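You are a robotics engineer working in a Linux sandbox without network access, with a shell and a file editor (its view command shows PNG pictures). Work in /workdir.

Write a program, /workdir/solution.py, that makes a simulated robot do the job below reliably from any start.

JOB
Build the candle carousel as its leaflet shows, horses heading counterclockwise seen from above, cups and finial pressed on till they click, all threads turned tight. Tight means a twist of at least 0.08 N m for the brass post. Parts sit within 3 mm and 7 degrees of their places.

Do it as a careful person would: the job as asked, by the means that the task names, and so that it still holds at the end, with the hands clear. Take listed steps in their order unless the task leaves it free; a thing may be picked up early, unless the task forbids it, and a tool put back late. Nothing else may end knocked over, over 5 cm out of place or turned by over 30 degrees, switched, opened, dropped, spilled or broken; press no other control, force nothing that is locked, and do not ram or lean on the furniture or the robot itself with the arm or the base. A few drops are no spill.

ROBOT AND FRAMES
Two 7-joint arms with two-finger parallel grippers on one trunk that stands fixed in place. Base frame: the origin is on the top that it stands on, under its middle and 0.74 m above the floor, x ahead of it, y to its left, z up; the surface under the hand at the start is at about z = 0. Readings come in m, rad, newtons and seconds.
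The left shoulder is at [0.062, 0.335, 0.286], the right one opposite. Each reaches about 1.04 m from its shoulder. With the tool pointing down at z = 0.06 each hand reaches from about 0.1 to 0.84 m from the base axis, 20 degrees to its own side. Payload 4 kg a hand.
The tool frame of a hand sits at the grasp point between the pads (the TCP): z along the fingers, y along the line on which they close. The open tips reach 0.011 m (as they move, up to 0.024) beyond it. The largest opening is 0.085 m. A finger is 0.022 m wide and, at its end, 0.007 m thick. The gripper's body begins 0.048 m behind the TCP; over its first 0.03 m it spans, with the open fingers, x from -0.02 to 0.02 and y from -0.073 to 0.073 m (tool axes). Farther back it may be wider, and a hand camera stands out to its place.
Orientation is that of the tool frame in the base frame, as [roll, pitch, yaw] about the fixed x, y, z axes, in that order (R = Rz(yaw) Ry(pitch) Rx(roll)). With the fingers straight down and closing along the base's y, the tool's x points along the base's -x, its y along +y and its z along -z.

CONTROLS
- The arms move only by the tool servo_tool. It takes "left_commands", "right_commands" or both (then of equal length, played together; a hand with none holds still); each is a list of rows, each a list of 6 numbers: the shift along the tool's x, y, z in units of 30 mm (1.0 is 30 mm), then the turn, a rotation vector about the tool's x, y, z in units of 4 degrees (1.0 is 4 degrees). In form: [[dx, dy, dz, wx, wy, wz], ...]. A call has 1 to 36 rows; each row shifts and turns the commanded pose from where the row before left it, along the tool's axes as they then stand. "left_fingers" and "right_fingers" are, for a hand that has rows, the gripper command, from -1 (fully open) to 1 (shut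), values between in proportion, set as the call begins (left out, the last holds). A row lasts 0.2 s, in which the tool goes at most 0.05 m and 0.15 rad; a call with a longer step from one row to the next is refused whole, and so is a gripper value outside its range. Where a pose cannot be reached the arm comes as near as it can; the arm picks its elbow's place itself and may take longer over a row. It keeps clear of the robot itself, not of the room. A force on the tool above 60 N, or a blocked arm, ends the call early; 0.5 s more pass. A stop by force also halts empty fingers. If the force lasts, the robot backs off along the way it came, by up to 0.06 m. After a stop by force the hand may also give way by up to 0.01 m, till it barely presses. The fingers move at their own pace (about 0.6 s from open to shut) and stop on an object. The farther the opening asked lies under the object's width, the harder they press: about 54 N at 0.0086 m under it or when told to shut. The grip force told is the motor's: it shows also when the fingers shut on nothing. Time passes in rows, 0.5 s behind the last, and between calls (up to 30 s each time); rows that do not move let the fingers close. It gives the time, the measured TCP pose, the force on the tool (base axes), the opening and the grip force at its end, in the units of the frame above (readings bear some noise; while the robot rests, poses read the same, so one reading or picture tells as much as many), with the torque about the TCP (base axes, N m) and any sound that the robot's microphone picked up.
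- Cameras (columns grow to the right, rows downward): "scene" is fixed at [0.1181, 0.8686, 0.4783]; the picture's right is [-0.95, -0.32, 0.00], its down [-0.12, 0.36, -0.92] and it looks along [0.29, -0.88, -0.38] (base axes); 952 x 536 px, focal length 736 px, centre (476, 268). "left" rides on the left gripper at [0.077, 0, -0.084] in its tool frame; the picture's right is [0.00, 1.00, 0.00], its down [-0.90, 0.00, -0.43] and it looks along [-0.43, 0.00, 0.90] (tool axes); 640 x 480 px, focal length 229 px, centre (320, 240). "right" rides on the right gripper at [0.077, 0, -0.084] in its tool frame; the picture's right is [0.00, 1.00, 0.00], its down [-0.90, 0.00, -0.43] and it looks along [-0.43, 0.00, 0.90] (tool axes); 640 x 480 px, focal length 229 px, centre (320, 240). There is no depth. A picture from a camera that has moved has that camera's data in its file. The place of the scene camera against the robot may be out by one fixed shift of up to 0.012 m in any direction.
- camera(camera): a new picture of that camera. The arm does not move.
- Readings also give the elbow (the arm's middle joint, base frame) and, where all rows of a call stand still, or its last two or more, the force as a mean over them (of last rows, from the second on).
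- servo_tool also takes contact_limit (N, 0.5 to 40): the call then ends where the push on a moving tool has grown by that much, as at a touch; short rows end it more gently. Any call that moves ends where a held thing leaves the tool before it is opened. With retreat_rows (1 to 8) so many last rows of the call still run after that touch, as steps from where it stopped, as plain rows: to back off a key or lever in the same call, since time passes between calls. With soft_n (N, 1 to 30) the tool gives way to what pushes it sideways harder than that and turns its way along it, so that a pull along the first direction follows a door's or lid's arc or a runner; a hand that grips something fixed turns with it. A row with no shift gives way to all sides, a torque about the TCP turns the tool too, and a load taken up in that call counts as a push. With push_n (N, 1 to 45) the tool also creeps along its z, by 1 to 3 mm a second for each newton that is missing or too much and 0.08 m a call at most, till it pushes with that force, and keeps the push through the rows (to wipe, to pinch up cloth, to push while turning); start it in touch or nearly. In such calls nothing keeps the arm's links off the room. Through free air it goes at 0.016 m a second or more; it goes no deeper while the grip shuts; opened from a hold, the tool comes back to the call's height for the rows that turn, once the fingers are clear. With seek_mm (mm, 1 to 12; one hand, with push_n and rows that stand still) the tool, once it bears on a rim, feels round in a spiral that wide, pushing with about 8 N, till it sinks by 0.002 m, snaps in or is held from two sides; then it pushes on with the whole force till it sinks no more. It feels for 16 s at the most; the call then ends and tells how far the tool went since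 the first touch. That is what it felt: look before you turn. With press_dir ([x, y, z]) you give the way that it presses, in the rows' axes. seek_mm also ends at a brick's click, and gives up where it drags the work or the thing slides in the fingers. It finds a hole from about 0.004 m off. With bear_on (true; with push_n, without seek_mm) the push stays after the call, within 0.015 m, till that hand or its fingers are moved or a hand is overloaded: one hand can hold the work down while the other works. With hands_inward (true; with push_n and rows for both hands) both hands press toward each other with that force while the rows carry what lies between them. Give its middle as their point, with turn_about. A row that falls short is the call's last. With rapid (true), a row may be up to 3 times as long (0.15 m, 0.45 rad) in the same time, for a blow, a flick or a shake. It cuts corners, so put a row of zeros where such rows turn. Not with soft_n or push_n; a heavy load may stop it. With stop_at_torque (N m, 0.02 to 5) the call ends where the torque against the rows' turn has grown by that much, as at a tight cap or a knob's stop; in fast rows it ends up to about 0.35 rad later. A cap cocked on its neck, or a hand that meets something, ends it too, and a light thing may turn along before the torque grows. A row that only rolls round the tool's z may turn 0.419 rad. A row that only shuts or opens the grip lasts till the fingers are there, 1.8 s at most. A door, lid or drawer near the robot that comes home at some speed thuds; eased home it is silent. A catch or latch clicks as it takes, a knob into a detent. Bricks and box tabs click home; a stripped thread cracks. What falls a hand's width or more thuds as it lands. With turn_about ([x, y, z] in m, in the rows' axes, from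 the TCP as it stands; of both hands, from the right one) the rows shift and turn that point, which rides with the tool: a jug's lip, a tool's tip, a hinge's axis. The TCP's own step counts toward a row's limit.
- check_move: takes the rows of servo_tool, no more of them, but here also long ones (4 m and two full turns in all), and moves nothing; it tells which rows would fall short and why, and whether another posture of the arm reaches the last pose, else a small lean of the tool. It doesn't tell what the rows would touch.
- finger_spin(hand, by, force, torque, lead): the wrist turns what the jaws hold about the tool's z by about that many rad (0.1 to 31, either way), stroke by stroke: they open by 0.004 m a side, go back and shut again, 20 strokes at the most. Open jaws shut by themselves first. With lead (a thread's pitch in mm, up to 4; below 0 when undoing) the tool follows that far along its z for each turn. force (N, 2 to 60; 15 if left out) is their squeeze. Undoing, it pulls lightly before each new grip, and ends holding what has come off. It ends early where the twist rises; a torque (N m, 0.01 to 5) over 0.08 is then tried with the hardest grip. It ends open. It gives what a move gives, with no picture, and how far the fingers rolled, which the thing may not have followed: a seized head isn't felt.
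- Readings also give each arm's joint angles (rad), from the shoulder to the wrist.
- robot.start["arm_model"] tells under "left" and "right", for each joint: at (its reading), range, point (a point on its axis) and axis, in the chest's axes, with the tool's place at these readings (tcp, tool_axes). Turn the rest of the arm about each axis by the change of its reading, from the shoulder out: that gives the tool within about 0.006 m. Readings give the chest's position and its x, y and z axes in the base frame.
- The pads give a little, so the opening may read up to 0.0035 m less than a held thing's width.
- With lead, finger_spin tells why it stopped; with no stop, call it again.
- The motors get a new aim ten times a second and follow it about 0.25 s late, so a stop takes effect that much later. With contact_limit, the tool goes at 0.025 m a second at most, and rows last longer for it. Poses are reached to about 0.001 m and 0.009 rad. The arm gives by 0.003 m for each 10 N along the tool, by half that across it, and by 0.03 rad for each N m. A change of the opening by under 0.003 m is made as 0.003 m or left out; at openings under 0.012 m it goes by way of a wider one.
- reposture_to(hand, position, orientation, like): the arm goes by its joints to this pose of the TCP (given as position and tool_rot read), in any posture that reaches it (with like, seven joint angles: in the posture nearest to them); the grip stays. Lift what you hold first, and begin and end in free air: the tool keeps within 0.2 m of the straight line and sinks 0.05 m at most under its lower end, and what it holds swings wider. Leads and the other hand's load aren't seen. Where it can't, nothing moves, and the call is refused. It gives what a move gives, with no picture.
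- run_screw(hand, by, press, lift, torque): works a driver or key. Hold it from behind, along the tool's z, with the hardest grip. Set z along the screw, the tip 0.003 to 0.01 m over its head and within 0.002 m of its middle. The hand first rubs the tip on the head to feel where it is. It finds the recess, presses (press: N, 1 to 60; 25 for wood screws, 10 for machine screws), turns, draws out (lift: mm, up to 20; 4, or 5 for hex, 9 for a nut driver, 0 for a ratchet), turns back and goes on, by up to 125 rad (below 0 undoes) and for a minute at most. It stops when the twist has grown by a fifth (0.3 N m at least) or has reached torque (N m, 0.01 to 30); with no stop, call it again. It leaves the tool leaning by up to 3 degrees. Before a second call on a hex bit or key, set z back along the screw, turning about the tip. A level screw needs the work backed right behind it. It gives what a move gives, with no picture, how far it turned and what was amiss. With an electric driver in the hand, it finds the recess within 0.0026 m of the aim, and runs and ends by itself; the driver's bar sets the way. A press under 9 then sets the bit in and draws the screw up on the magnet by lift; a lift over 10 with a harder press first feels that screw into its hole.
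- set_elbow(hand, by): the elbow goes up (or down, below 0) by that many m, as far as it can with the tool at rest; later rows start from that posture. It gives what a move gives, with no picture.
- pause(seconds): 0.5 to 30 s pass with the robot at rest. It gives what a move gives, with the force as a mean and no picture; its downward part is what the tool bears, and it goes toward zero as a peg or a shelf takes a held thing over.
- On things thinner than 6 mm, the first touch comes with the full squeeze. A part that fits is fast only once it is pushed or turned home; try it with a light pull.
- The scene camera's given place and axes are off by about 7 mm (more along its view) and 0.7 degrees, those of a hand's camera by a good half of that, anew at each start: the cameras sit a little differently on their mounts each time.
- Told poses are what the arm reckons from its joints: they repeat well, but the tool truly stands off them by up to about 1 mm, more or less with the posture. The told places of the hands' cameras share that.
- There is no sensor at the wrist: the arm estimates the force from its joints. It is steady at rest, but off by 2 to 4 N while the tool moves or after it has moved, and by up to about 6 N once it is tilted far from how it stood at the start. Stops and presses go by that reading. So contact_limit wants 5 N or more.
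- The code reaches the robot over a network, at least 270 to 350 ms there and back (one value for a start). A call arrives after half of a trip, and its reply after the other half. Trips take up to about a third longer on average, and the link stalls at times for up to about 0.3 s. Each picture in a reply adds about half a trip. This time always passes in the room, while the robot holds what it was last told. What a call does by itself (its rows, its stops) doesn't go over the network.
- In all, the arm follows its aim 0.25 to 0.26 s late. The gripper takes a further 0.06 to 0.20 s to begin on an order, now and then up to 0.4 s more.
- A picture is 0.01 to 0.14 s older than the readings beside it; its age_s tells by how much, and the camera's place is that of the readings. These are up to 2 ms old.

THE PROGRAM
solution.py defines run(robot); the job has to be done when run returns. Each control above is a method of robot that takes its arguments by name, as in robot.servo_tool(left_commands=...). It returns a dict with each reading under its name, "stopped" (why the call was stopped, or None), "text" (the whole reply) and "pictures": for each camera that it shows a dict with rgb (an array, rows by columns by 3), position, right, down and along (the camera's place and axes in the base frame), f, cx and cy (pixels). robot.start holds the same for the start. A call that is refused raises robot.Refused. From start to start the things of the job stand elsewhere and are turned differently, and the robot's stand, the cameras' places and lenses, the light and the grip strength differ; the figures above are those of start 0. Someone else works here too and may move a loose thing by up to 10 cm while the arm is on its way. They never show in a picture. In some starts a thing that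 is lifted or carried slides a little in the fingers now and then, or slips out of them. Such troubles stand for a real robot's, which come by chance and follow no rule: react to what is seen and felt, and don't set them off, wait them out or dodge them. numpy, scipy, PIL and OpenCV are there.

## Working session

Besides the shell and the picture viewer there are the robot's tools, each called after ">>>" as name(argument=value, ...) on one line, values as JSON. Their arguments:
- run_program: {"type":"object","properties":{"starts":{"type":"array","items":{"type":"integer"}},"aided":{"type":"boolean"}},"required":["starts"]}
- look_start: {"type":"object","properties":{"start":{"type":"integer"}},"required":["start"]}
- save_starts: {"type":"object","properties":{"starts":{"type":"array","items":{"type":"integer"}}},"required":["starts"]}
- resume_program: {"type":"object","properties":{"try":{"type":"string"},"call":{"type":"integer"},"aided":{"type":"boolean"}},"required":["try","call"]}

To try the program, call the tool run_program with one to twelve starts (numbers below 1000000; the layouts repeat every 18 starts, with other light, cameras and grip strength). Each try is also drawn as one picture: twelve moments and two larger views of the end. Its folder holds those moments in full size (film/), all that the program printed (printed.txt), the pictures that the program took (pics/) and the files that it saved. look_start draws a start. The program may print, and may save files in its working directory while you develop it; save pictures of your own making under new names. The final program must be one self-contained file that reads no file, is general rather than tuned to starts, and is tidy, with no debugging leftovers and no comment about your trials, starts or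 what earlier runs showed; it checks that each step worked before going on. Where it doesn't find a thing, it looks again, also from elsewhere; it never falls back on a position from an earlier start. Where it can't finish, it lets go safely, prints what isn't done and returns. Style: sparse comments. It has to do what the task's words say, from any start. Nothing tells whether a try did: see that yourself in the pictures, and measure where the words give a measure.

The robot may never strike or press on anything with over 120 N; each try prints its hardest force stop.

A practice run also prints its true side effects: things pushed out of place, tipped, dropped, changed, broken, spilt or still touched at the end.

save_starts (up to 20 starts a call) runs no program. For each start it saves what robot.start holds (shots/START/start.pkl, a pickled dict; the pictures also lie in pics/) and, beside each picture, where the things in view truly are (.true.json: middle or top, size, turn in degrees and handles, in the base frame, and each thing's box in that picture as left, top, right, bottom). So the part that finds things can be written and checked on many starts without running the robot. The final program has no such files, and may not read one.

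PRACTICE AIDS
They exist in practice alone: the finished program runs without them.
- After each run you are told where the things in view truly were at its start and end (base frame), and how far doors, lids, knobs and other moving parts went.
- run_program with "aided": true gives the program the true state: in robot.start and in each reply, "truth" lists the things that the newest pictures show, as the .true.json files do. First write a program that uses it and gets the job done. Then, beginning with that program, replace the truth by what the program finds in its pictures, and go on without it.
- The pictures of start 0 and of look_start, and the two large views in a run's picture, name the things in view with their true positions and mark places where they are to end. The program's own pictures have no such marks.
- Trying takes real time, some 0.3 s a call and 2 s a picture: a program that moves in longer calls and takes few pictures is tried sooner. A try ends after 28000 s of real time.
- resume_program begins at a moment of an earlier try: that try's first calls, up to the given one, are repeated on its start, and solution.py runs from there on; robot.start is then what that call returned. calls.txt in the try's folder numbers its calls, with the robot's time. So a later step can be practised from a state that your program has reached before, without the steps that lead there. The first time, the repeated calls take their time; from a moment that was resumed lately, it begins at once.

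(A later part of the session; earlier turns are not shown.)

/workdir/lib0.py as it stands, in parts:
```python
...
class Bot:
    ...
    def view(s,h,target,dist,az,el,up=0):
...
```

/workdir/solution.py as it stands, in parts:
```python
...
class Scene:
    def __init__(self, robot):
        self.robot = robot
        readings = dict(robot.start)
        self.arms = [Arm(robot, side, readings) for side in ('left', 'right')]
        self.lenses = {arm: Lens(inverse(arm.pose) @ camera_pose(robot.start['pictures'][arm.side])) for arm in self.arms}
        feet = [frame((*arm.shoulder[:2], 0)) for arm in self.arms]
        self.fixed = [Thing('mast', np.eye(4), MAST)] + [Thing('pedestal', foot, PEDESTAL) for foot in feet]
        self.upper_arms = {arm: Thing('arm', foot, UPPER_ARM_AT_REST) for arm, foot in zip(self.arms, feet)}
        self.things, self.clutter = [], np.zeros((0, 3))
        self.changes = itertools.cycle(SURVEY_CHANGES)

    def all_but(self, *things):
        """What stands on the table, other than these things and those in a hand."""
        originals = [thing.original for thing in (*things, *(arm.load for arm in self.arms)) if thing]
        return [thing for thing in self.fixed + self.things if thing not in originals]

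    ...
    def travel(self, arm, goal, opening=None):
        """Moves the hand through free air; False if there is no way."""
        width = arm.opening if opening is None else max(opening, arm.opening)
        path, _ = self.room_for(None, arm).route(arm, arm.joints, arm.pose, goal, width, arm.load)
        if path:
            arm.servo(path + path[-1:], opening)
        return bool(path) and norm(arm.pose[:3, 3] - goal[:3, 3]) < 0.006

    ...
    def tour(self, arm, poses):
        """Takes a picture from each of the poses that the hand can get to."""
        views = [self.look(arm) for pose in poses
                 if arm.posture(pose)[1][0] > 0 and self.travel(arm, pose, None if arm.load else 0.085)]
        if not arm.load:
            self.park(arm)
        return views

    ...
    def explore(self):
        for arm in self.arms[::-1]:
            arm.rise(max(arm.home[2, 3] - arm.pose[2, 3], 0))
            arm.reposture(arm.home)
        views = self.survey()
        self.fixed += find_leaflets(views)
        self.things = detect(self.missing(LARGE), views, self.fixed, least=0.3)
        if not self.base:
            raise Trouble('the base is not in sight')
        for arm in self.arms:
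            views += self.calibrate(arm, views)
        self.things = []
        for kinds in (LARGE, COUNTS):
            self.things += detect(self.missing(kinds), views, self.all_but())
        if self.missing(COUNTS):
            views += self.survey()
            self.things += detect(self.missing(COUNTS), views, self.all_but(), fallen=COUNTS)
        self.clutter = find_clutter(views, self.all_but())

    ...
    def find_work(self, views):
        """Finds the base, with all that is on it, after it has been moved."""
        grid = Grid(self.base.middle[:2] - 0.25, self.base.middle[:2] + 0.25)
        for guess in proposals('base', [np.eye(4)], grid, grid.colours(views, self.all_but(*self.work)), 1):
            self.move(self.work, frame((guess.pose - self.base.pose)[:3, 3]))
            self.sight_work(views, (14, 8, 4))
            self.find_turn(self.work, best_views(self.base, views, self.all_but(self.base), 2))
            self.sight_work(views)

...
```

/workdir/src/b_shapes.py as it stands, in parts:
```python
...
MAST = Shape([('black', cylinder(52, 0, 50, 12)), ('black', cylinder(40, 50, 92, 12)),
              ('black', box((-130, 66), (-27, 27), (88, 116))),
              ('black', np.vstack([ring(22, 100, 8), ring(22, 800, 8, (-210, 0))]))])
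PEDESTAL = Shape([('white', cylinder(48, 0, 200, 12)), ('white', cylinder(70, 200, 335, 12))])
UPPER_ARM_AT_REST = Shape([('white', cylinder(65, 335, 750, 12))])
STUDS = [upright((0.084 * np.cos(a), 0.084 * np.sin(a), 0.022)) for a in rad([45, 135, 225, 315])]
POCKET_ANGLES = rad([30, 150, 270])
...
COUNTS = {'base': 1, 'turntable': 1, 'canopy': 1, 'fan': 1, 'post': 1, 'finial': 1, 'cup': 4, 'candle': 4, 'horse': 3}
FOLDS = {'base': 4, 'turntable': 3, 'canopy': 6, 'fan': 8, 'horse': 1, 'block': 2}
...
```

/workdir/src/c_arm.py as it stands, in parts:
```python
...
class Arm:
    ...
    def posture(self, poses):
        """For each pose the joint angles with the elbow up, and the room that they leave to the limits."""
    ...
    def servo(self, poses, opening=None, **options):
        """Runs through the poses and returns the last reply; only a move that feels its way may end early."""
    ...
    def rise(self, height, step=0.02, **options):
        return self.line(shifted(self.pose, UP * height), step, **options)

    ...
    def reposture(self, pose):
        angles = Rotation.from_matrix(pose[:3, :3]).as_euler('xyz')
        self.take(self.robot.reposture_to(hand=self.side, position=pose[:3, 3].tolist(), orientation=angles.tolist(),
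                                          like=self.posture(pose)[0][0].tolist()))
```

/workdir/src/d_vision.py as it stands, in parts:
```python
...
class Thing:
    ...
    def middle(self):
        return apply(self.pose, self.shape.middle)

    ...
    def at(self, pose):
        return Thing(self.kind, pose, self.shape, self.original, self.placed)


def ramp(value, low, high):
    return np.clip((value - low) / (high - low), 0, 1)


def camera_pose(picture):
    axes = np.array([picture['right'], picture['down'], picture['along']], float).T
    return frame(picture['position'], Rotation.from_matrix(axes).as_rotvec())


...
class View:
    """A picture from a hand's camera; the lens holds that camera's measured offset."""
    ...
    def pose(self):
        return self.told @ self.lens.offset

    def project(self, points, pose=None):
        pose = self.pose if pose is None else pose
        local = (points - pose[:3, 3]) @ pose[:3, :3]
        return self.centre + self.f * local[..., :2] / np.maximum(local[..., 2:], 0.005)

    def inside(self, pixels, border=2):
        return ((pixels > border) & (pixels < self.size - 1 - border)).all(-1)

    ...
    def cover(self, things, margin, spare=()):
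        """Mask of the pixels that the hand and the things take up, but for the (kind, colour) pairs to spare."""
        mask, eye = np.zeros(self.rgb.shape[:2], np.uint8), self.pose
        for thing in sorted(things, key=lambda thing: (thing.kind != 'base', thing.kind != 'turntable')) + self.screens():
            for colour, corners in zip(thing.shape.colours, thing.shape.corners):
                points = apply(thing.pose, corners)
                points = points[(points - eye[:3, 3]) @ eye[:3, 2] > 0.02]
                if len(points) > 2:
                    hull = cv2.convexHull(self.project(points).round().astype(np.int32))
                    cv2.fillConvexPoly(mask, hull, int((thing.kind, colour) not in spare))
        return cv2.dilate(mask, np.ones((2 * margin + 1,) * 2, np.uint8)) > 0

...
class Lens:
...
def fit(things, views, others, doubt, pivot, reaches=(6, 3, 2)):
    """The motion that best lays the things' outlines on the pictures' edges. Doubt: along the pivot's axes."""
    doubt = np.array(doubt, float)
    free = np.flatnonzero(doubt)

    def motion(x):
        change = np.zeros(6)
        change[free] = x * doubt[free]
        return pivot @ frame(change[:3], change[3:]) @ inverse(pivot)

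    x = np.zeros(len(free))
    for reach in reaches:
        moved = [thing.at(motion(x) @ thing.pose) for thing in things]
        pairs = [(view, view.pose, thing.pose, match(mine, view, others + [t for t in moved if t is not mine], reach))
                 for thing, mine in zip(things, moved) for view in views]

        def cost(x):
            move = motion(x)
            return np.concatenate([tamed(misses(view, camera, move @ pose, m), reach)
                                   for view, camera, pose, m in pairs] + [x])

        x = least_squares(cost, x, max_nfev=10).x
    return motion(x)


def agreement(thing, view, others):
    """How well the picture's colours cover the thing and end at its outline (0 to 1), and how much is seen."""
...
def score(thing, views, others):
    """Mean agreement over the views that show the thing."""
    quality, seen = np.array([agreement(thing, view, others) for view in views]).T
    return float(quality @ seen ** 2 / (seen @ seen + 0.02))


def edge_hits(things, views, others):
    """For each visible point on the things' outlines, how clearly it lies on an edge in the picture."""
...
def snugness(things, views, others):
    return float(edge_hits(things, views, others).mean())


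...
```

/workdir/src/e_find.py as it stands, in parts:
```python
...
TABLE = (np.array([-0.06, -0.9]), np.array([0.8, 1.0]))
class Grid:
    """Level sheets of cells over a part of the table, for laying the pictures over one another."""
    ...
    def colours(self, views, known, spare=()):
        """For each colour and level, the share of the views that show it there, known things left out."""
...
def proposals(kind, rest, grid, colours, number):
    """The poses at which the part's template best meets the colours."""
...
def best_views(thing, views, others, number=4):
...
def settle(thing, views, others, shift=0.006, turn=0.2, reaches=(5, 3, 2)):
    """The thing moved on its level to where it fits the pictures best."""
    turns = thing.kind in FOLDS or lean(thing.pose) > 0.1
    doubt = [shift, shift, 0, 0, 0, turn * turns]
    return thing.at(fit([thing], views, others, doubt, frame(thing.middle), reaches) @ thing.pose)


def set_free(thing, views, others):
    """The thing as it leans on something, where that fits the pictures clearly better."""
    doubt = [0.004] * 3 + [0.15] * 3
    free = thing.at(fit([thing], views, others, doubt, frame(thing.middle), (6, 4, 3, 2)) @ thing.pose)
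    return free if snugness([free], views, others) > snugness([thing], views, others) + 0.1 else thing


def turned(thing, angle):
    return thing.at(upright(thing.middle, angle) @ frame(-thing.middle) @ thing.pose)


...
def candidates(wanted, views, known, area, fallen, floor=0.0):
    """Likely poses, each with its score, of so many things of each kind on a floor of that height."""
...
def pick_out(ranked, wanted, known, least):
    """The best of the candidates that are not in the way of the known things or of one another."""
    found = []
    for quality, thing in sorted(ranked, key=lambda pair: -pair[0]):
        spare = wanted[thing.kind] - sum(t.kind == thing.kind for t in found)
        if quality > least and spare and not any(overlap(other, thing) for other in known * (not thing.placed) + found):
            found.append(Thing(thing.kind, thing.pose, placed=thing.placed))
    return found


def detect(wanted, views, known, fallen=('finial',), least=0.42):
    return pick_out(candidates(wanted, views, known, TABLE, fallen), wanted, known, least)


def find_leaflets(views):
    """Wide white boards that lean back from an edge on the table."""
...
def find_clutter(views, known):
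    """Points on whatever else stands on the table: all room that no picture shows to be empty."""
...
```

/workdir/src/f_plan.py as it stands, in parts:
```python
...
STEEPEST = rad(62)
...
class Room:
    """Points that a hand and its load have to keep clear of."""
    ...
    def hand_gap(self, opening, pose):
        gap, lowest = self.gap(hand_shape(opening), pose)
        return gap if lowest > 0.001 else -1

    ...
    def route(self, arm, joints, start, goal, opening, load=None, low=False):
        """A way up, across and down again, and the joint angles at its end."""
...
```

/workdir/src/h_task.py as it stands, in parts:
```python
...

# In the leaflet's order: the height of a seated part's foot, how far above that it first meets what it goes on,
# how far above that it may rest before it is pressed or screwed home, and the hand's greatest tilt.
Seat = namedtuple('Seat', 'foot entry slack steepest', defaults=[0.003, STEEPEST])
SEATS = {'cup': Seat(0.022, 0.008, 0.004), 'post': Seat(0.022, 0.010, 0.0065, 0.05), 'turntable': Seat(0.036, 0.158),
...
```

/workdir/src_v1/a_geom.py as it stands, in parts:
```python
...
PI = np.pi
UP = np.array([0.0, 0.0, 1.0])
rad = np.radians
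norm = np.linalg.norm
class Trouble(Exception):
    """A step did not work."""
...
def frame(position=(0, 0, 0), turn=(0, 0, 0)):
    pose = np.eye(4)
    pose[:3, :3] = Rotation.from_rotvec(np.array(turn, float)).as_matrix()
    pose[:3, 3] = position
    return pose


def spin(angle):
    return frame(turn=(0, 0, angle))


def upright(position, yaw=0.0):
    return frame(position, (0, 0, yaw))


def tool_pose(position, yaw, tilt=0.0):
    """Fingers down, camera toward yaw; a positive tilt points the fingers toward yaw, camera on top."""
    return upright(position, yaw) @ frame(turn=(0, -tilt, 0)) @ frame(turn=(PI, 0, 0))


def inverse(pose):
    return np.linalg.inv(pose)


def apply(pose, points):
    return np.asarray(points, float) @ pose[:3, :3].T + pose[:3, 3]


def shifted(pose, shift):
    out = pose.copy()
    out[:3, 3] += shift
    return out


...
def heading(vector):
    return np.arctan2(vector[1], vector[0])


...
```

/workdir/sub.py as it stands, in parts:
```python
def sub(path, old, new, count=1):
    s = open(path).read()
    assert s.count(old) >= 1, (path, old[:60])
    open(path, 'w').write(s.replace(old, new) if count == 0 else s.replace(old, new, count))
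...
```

```bash
cd /workdir && cp -r src src_v2 && cat > src/g_scene.py <<'EOF'


# ---------------------------------------------------------------- keeping track of the table

# In the leaflet's order: the height of a seated part's foot, how far above that it first meets what it goes on,
# how far above that it may rest before it is pressed or screwed home, and the hand's greatest tilt.
Seat = namedtuple('Seat', 'foot entry slack steepest', defaults=[0.003, STEEPEST])
SEATS = {'cup': Seat(0.022, 0.008, 0.004), 'post': Seat(0.022, 0.010, 0.0065, 0.05), 'turntable': Seat(0.036, 0.158),
         'horse': Seat(0.040, 0.0075), 'candle': Seat(0.034, 0.014), 'canopy': Seat(0.106, 0.088),
         'fan': Seat(0.148, 0.046), 'finial': Seat(0.1845, 0.0095, 0.005)}
POCKET_RADIUS = 0.0391
LARGE = ('base', 'turntable', 'canopy', 'fan', 'post', 'block')
FAST = ('base', 'cup', 'post', 'finial')
SPINNING = (('turntable', 'horse'), ('canopy',), ('fan',))
# Where each hand takes its pictures: x, y and yaw.
SURVEY = {'left': [(0.47, y, 0) for y in (0.72, 0.52, 0.32, 0.12)] + [(0.13, -0.05, -0.5)]
          + [(0.24, y, 0) for y in (0.12, 0.32, 0.52, 0.72)],
          'right': [(0.47, y, 0) for y in (-0.62, -0.44, -0.26, -0.08)] + [(0.13, 0.1, 0.5)]
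          + [(0.24, y, 0) for y in (-0.08, -0.26, -0.44, -0.62)]}
# Each further survey is shifted in x, y and z, and turned.
SURVEY_CHANGES = [(0, 0, 0, 0), (0.07, 0.09, -0.03, 0.7), (-0.04, -0.08, -0.05, -0.7), (0.03, 0.15, 0.03, 1.4)]


def around(point, reach):
    return point[:2] - reach, point[:2] + reach


class Scene:
    def __init__(self, robot):
        self.robot = robot
        readings = dict(robot.start)
        self.arms = [Arm(robot, side, readings) for side in ('left', 'right')]
        self.lenses = {arm: Lens(inverse(arm.pose) @ camera_pose(robot.start['pictures'][arm.side])) for arm in self.arms}
        feet = [frame((*arm.shoulder[:2], 0)) for arm in self.arms]
        self.fixed = [Thing('mast', np.eye(4), MAST)] + [Thing('pedestal', foot, PEDESTAL) for foot in feet]
        self.upper_arms = {arm: Thing('arm', foot, UPPER_ARM_AT_REST) for arm, foot in zip(self.arms, feet)}
        self.things, self.clutter = [], np.zeros((0, 3))
        self.changes = itertools.cycle(SURVEY_CHANGES)

    def all_but(self, *things):
        """What stands on the table, other than these things and those in a hand."""
        originals = [thing.original for thing in (*things, *(arm.load for arm in self.arms)) if thing]
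        return [thing for thing in self.fixed + self.things if thing not in originals]

    def of_kind(self, kind, placed):
        return [thing for thing in self.things if thing.kind == kind and thing.placed == placed]

    @property
    def base(self):
        return next((thing for thing in self.things if thing.kind == 'base'), None)

    @property
    def work(self):
        return [thing for thing in self.things if thing.placed or thing.kind == 'base']

    def missing(self, kinds):
        counts = Counter({kind: COUNTS.get(kind, 1) for kind in kinds})
        return counts - Counter(thing.kind for thing in self.things)

    def to_do(self):
        return [kind for kind in SEATS if len(self.of_kind(kind, True)) < COUNTS[kind]]

    def seats(self, kind):
        if kind == 'horse':
            turntable = self.of_kind('turntable', True)[0].pose
            poses = [turntable @ spin(angle) @ upright((POCKET_RADIUS, 0, 0), PI / 2) for angle in POCKET_ANGLES]
        else:
            poses = [self.base.pose @ stud for stud in STUDS] if COUNTS[kind] == 4 else [self.base.pose]
        return [shifted(pose, UP * (SEATS[kind].foot - pose[2, 3])) for pose in poses]

    def free_seats(self, kind):
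        return [seat for seat in self.seats(kind)
                if all(norm((seat - part.pose)[:2, 3]) > 0.02 for part in self.of_kind(kind, True))]

    def room_for(self, part, arm=None):
        idle = [thing for other, thing in self.upper_arms.items() if arm and other is not arm]
        return Room(np.vstack([self.clutter] + [thing.points for thing in self.all_but(part) + idle]))

    def look(self, arm):
        picture = self.robot.camera(camera=arm.side)['pictures'][arm.side]
        return View(picture, self.lenses[arm], arm.opening, arm.held)

    def travel(self, arm, goal, opening=None):
        """Moves the hand through free air; False if there is no way."""
        width = arm.opening if opening is None else max(opening, arm.opening)
        path, _ = self.room_for(None, arm).route(arm, arm.joints, arm.pose, goal, width, arm.load, bool(arm.load))
        if path:
            arm.servo(path + path[-1:], opening)
        return bool(path) and norm(arm.pose[:3, 3] - goal[:3, 3]) < 0.006

    def park(self, arm):
        if norm(arm.pose - arm.home) > 0.03 and not self.travel(arm, arm.home):
            arm.rise(max(arm.home[2, 3] - arm.pose[2, 3], 0))
        if np.abs(arm.joints - arm.posture(arm.home)[0][0]).max() > 0.3:
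            arm.reposture(arm.home)

    def tour(self, arm, poses):
        """Takes a picture from each of the poses that the hand can get to."""
        views = [self.look(arm) for pose in poses
                 if arm.posture(pose)[1][0] > 0 and self.travel(arm, pose, None if arm.load else 0.085)]
        if not arm.load:
            self.park(arm)
        return views

    def survey(self):
        dx, dy, dz, turn = next(self.changes)
        return [view for arm in self.arms for view in self.tour(arm, [
            tool_pose((x + dx, y + dy * arm.sign, 0.3 + dz), yaw + turn * arm.sign) for x, y, yaw in SURVEY[arm.side]])]

    def look_round(self, first, centre, height=0.23):
        """Pictures of a spot from several sides, each from higher up or farther off where there is no room."""
        views = []
        for arm in sorted(self.arms, key=lambda other: other is not first):
            if len(views) < 3 and (arm is first or not first.load):
                room = self.room_for(None, arm)
                stands = [(-0.12, 0.3)] if arm.load else [(0.07, height), (0.07, 0.23), (0.07, 0.28), (0, 0.3)]
                sides = [[tool_pose((*centre[:2], z), yaw) @ frame((out, 0, 0)) for out, z in stands]
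                         for yaw in heading(centre - arm.shoulder) + rad([-135, -45, 45, 135])]
                sides = [[pose for pose in side if arm.posture(pose)[1][0] > 0 and room.hand_gap(0.085, pose) > 0.025]
                         for side in sides]
                views += self.tour(arm, [side[0] for side in sides if side])
        return views

    def calibrate(self, arm, views):
        out = (self.base.middle - arm.shoulder)[:2]
        spot = arm.shoulder[:2] + out * min(1, 0.66 / norm(out))
        stops = [(-2.2, 0.2), (-0.75, 0.2), (0.75, 0.2), (2.2, 0.2), (1.5, 0.13), (0, 0.13), (-1.5, 0.13)]
        close = self.tour(arm, [tool_pose((*spot, z), heading(out) + yaw) for yaw, z in stops])
        lens, base = self.lenses[arm], self.base
        mine = [view for view in views if view.lens is lens and view.inside(view.project(base.middle), 20)]
        calibrate(lens, mine + close, base, self.all_but(base))
        return close

    def explore(self):
        for arm in self.arms[::-1]:
            arm.rise(max(arm.home[2, 3] - arm.pose[2, 3], 0))
            arm.reposture(arm.home)
        views = self.survey()
        self.fixed += find_leaflets(views)
        for _ in SURVEY_CHANGES:
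            self.things = detect(Counter(LARGE), views, self.fixed, least=0.3)
            if self.base:
                break
            views += self.survey()
        else:
            raise Trouble('the base is not in sight')
        for arm in self.arms:
            views += self.calibrate(arm, views)
        self.things = [settle(self.base, best_views(self.base, views, self.fixed), self.fixed).anew()]
        for kinds in (LARGE, COUNTS):
            self.things += detect(self.missing(kinds), views, self.all_but())
        if self.missing(COUNTS):
            views += self.survey()
            self.things += detect(self.missing(COUNTS), views, self.all_but(), fallen=COUNTS)
        self.clutter = find_clutter(views, self.all_but())

    def move(self, things, motion):
        for thing in things:
            thing.pose = motion @ thing.pose

    def about_post(self, angle):
        return self.base.pose @ spin(angle) @ inverse(self.base.pose)

    def find_turn(self, things, views, span):
        """Turns the things about the post, by up to the span, to where their outlines fit the pictures."""
        others = self.all_but(*things)

        def worth(angle):
            moved = [thing.at(self.about_post(angle) @ thing.pose) for thing in things]
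            return edge_hits(moved, views, others).sum() + 10 * (angle == 0)

        count = int(np.ceil(span / 0.06))
        self.move(things, self.about_post(max(0.06 * np.arange(-count, count + 1), key=worth)))
        self.move(things, fit(things, views, others, [0.001, 0.001, 0, 0, 0, 0.06], self.base.pose, (4, 2)))

    def sight_work(self, views, span=0.36, reaches=(8, 4, 2)):
        """Measures anew where the base stands and how the parts on the post are turned; False if it is not there."""
        fast = [thing for thing in self.work if thing.kind in FAST]
        others = self.all_but(*fast)
        self.move(self.work, fit(fast, views, others, [0.004, 0.004, 0, 0, 0, 0.05], self.base.pose, reaches))
        for kinds in SPINNING:
            group = [thing for thing in self.work if thing.kind in kinds]
            if group:
                self.find_turn(group, views[:2], span if len(group) > 1 else PI / FOLDS[kinds[0]])
        return snugness(fast, views, others) > 0.4

    def find_work(self, views):
        """Finds the base, with all that is on it, after it has been moved."""
        fast = [thing for thing in self.work if thing.kind in ('base', 'cup')]
        others, grid = self.all_but(*self.work), Grid(*around(self.base.middle, 0.25))

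        def worth(angle):
            moved = [thing.at(self.about_post(angle) @ thing.pose) for thing in self.work]
            return sum(score(thing, shown[:2], others + [other for other in moved if other is not thing])
                       for thing in moved if thing.original in fast)

        for guess in proposals('base', np.eye(4), grid, grid.colours(views, others), 1):
            self.move(self.work, frame((guess.pose - self.base.pose)[:3, 3]))
            shown = best_views(self.base, views, others)
            self.move(self.work, fit([self.base], shown, self.all_but(self.base), [0.01, 0.01, 0, 0, 0, 0], np.eye(4), (14, 8, 4)))
            self.move(self.work, self.about_post(max(sorted(rad(np.arange(-180, 180, 4)), key=abs), key=worth)))
            self.sight_work(shown, PI)

    def is_gone(self, thing, views):
        """Whether the pictures show that the thing is not as it was thought to be; if it is, it is measured anew."""
        others = self.all_but(thing)
        shown = [view for view in best_views(thing, views, others)
                 if agreement(thing, view, others)[1] > 0.6 and norm(thing.middle - view.pose[:3, 3]) < 0.5]
        if not shown:
            return False
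        if thing.placed:
            quality = score(thing, shown, others)
            backward = thing.kind == 'horse' and score(thing.at(thing.pose @ spin(PI)), shown, others) > quality + 0.08
            return backward or quality < 0.15
        seen = settle(thing, shown, others)
        if len(shown) > 1:
            thing.pose = seen.pose
        return score(seen, shown, others) < 0.42

    def on_the_work(self, views):
        """Poses, each with its score, of the missing parts on the base, on the turntable or on a seat."""
        known, wanted, ranked = self.all_but(), self.missing(COUNTS), []
        for deck in [self.base] + self.of_kind('turntable', True):
            floor = apply(deck.pose, deck.shape.corners[deck is self.base])[:, 2].max()
            ranked += [pair for pair in candidates(wanted, views, known, around(deck.middle, deck.shape.high[0]), COUNTS, floor)
                       if norm((pair[1].middle - deck.middle)[:2]) < deck.shape.high[0]]
        for kind in set(wanted) & set(self.to_do()[:1]):
            folds = FOLDS.get(kind, 0)
            yaws = [0, PI] if kind == 'horse' else np.arange(0, 2 * PI / folds, 0.1) if folds else [0]
            for seat, yaw in itertools.product(self.free_seats(kind), yaws):
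                thing = Thing(kind, shifted(seat, UP * SEATS[kind].slack * (kind in FAST)) @ spin(yaw), placed=True)
                ranked.append((score(thing, best_views(thing, views, known) or views, known), thing))
        return [(quality * ramp(snugness([thing], best_views(thing, views, known), known), 0.2, 0.45), thing)
                for quality, thing in ranked if quality > 0.3]

    def is_seated(self, part):
        """Whether a part that has dropped on to a seat can stay as it is."""
        headed = part.kind != 'horse' or any(norm(part.pose - seat) < 0.2 for seat in self.seats('horse'))
        return part.placed and part.kind not in FAST and headed

    def review(self, views, area, least):
        """Brings what is known up to date with the pictures, and returns the missing parts found in them."""
        shown = [view for view in best_views(self.base, views, self.all_but(self.base))
                 if agreement(self.base, view, [])[1] > 0.5]
        if shown and not self.sight_work(shown, PI):
            self.find_work(views)
        for thing in self.all_but(*self.fixed):
            if (thing not in self.work or thing.kind in ('horse', 'candle')) and self.is_gone(thing, views):
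                self.things.remove(thing)
        known, wanted = self.all_but(), self.missing(COUNTS)
        if not wanted:
            return []
        found = pick_out(candidates(wanted, views, known, area, COUNTS) + self.on_the_work(views) if shown
                         else candidates(wanted, views, known, area, COUNTS), wanted, known, least)
        for part in found:
            if not part.placed:
                part.pose = set_free(part, best_views(part, views, known), known).pose
            part.placed = self.is_seated(part)
            self.clutter = self.clutter[norm(self.clutter - part.middle, axis=1) > part.shape.radius + 0.005]
        self.things += found
        return found

    def search(self, arm, centre, least=0.42):
        """Looks round the spot, then over the whole table, and then closely at what has turned up."""
        found = self.review(self.look_round(arm, centre), around(centre, 0.3), least)
        if self.missing(COUNTS) and not arm.load:
            found += self.review(self.survey(), TABLE, least)
        for part in found:
            views = self.look_round(arm, part.middle, part.middle[2] + 0.12) if part in self.things else []
            if len(views) > 2:
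                self.things.remove(part)
                self.review(views, around(part.middle, 0.08), least)
EOF
python - <<'EOF'
from sub import *
sub('src/d_vision.py', """        return Thing(self.kind, pose, self.shape, self.original, self.placed)
""", """        return Thing(self.kind, pose, self.shape, self.original, self.placed)

    def anew(self):
        return Thing(self.kind, self.pose, placed=self.placed)
""")
sub('src/e_find.py', "found.append(Thing(thing.kind, thing.pose, placed=thing.placed))", "found.append(thing.anew())")
sub('src/g_scene.py', """        found = pick_out(candidates(wanted, views, known, area, COUNTS) + self.on_the_work(views) if shown
                         else candidates(wanted, views, known, area, COUNTS), wanted, known, least)
""", """        ranked = candidates(wanted, views, known, area, COUNTS) + (self.on_the_work(views) if shown else [])
        found = pick_out(ranked, wanted, known, least)
""")
EOF
cat sub.py stats.py replay.py t12.py; ls runs | tail; ls runs/020_start19
```

```text
def sub(path, old, new, count=1):
    s = open(path).read()
    assert s.count(old) >= 1, (path, old[:60])
    open(path, 'w').write(s.replace(old, new) if count == 0 else s.replace(old, new, count))
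def cut(path, start, end, new):
    s = open(path).read()
    i = s.index(start); j = s.index(end, i) if end else len(s)
    open(path, 'w').write(s[:i] + new + s[j:])
import re,sys,numpy as np
num=r'(-?[\d.]+)'
for run in sys.argv[1:]:
    kind=None; out=[]; n=0
    for l in open(f'runs/{run}/log.txt'):
        if l.startswith('=='): kind=l.split()[1]; n=0; out.append('\n '+kind[:4])
        m=re.search(r'TRUTH \[([^\]]*)\].*?\(mine \[([^\]]*)\]',l)
        d=np.array(m[1].split(),float)-np.array(m[2].split(),float) if m else None
        f=lambda d:'?' if d is None or abs(d).max()>25 else '%.0f,%.0f,%.0f'%tuple(d+0.0)
        if l.startswith(' plan'): out.append(l.split()[1][0]+re.search(r'tilts (\S+)',l)[1])
        if l.startswith(' hover'): out.append('hov'+' '.join(re.findall(r' (-?\d\.\d\d)',l.split('TRUTH')[0])))
        if l.startswith(' in hand'):
            n+=1
            if n>1: out.append('hand '+f(d))
        if l.startswith(' base'): out.append('B%s %s'%(re.search(r'snug (\S+)',l)[1],f(d).rsplit(',',1)[0]))
        if 'seek' in l: out.append('SEEK')
        if 'snap' in l: out.append('snap'+re.search(r'push_n=(\d+)|$',l)[0][7:])
        if l.startswith(' placed'): out.append('pl '+' '.join(re.findall(r' (-?\d\.\d\d)',l.split('TRUTH')[0])))
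        if l.startswith(' set down'): out.append('SETDOWN')
        if l.startswith('PRINT'): out.append('!!'+l[6:].strip().replace('Trouble: ','')[:40])
    print(run,' | '.join(out).replace('| \n','\n'))
from dev import *
import json
from pics import pic_map
def looks(run):
    """look records of a run with views and things rebuilt"""
    L=pickle.load(open(f'/workdir/runs/{run}/looks.pkl','rb')); m=pic_map(run)
    S=pickle.load(open(sorted(glob.glob(f'/workdir/runs/{run}/state*.pkl'))[0],'rb'))
    fixed=FIXED+[Thing('leaflet',p,Shape([('paper',c)],1)) for p,c in S['leaflets']]
    for e in L: e['file']=m.get(e['n']); e['fixed']=fixed; e['S']=S
    return {e['n']:e for e in L}
def build(e):
    pic=json.load(open(e['file'][:-4]+'.json')); pic['rgb']=cv2.imread(e['file'])[:,:,::-1]
    lens=Lens(e['mount']); lens.offset=e['S']['lenses'][e['side']=='right'][1]
    things=[Thing(k,p) for k,p,_ in e['things']]
    for t,(_,_,pl) in zip(things,e['things']): t.placed=pl
    load=e['load'] and things[e['load'][0]].at(e['tool']@e['load'][1])
    return View(pic,lens,e['opening'],load),things
def crop(view,c,zoom=3,size=300):
    p=view.project(np.array(c,float)); A=np.array([[zoom,0,size/2-zoom*p[0]],[0,zoom,size/2-zoom*p[1]]])
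    return cv2.warpAffine((255*np.clip(view.rgb/255,0,1)**.75).astype(np.uint8),A,(size,size),flags=cv2.INTER_CUBIC)
from dev import *
class Fake:
    Refused=KeyError
    def __init__(s,st): s.start=st
    def check_move(s,**k):
        rows=list(k.values())[0]; assert len(rows)<=36
        return {'text':'ok'}
def tl(p): return '%d'%round(np.degrees(tilt_of(p))*np.sign(p[2,0]+1e-6))
def put(a,pose,joints):
    a.readings[a.side+'_position']=pose[:3,3]; a.readings[a.side+'_tool_rot']=Rotation.from_matrix(pose[:3,:3]).as_euler('xyz'); a.readings[a.side+'_joint angles']=joints
class Dry(Builder):
    def park(s,a): put(a,a.home,a.posture(a.home)[0][0]); a.readings[a.side+'_width']=0.04
    def fetch(s,p):
        a=s.arm=p.arm; load=p.part.at(inverse(p.pick)@p.part.pose)
        legs=rehearse(a,s.room_for(p.part,a),fetching(p)); poses=sum(legs,[])
        put(a,poses[-1],a.follow(a.joints,poses)[-1]); a.load,a.width=load,p.width
        s.out.append(f'{p.part.kind[:3]} {a.side[0]}{tl(p.pick)}'+'W'*(p.width>.04)+'S'*int(norm(p.hover[:2])>.01))
    def deliver(s,seat,place):
        t=s.arm.load.original; t.pose=place@s.arm.load.pose; t.placed=True; s.arm.load=None; s.out[-1]+='>'+tl(place)
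    def set_down(s,stops):
        f=onward(s.arm,stops,s.room_for(None,s.arm),0)
        if not f: s.arm.load=None; raise Trouble('no set down')
        t=s.arm.load.original; t.pose=f[1]@s.arm.load.pose; s.arm.load=None; s.out[-1]+=f' STAGE{np.round(t.pose[:2,3],2)}{tl(f[1])}'
def dry(s):
    b=Dry(Fake(pickle.load(open(f'shots/{s}/start.pkl','rb')))); b.out=[]
    for a in b.arms: b.park(a)
    for k,p,w in pickle.load(open(f'/workdir/found/found{s}.pkl','rb')):
        if k=='leaflet': b.fixed.append(Thing(k,p,Shape([('paper',slab([(-3,0),(200,0),(153,270)],w*1000))])))
        else: b.things.append(Thing(k,p))
    C=np.load(f'/workdir/found/clutter{s}.npy')
    if s==15: b.things.append(Thing('horse',upright((.068,.146,0),rad([t['yaw'] for t in TRUTH[15] if t['centre'][:2]==[.068,.146]][0])))); C=C[norm(C[:,:2]-(.068,.146),axis=1)>.06]
    b.clutter=C
    return b
def play(b):
    for n in range(30):
        if not b.to_do(): break
        kind=b.to_do()[0]; t0=time.time()
        try: b.mount(kind)
        except Trouble as e:
            part=b.of_kind(kind,False)[0]; b.out.append(f'**{e} {np.round(part.pose[:2,3],2)}'); part.pose=b.free_seats(kind)[0]; part.placed=True
        if time.time()-t0>8: b.out[-1]+='(%.0fs)'%(time.time()-t0)
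        b.park(b.arm)
if __name__=='__main__':
  for s in map(int,sys.argv[1:]):
    b=dry(s); t0=time.time(); play(b)
    print(s,'t%.0f'%(time.time()-t0),'|'.join(b.out),flush=True)
014_start0
015_start0
016_start2
017_start2
018_start2
019_start2
020_start19
020_start22
020_start23
020_start27
calls.txt
film
film.png
log.txt
looks.pkl
pics
printed.txt
solution.py
state116.pkl
state134.pkl
state154.pkl
state175.pkl
state198.pkl
state217.pkl
state235.pkl
state250.pkl
state267.pkl
state283.pkl
state298.pkl
state358.pkl
state406.pkl
state454.pkl
state504.pkl
state552.pkl
state74.pkl
state97.pkl
```

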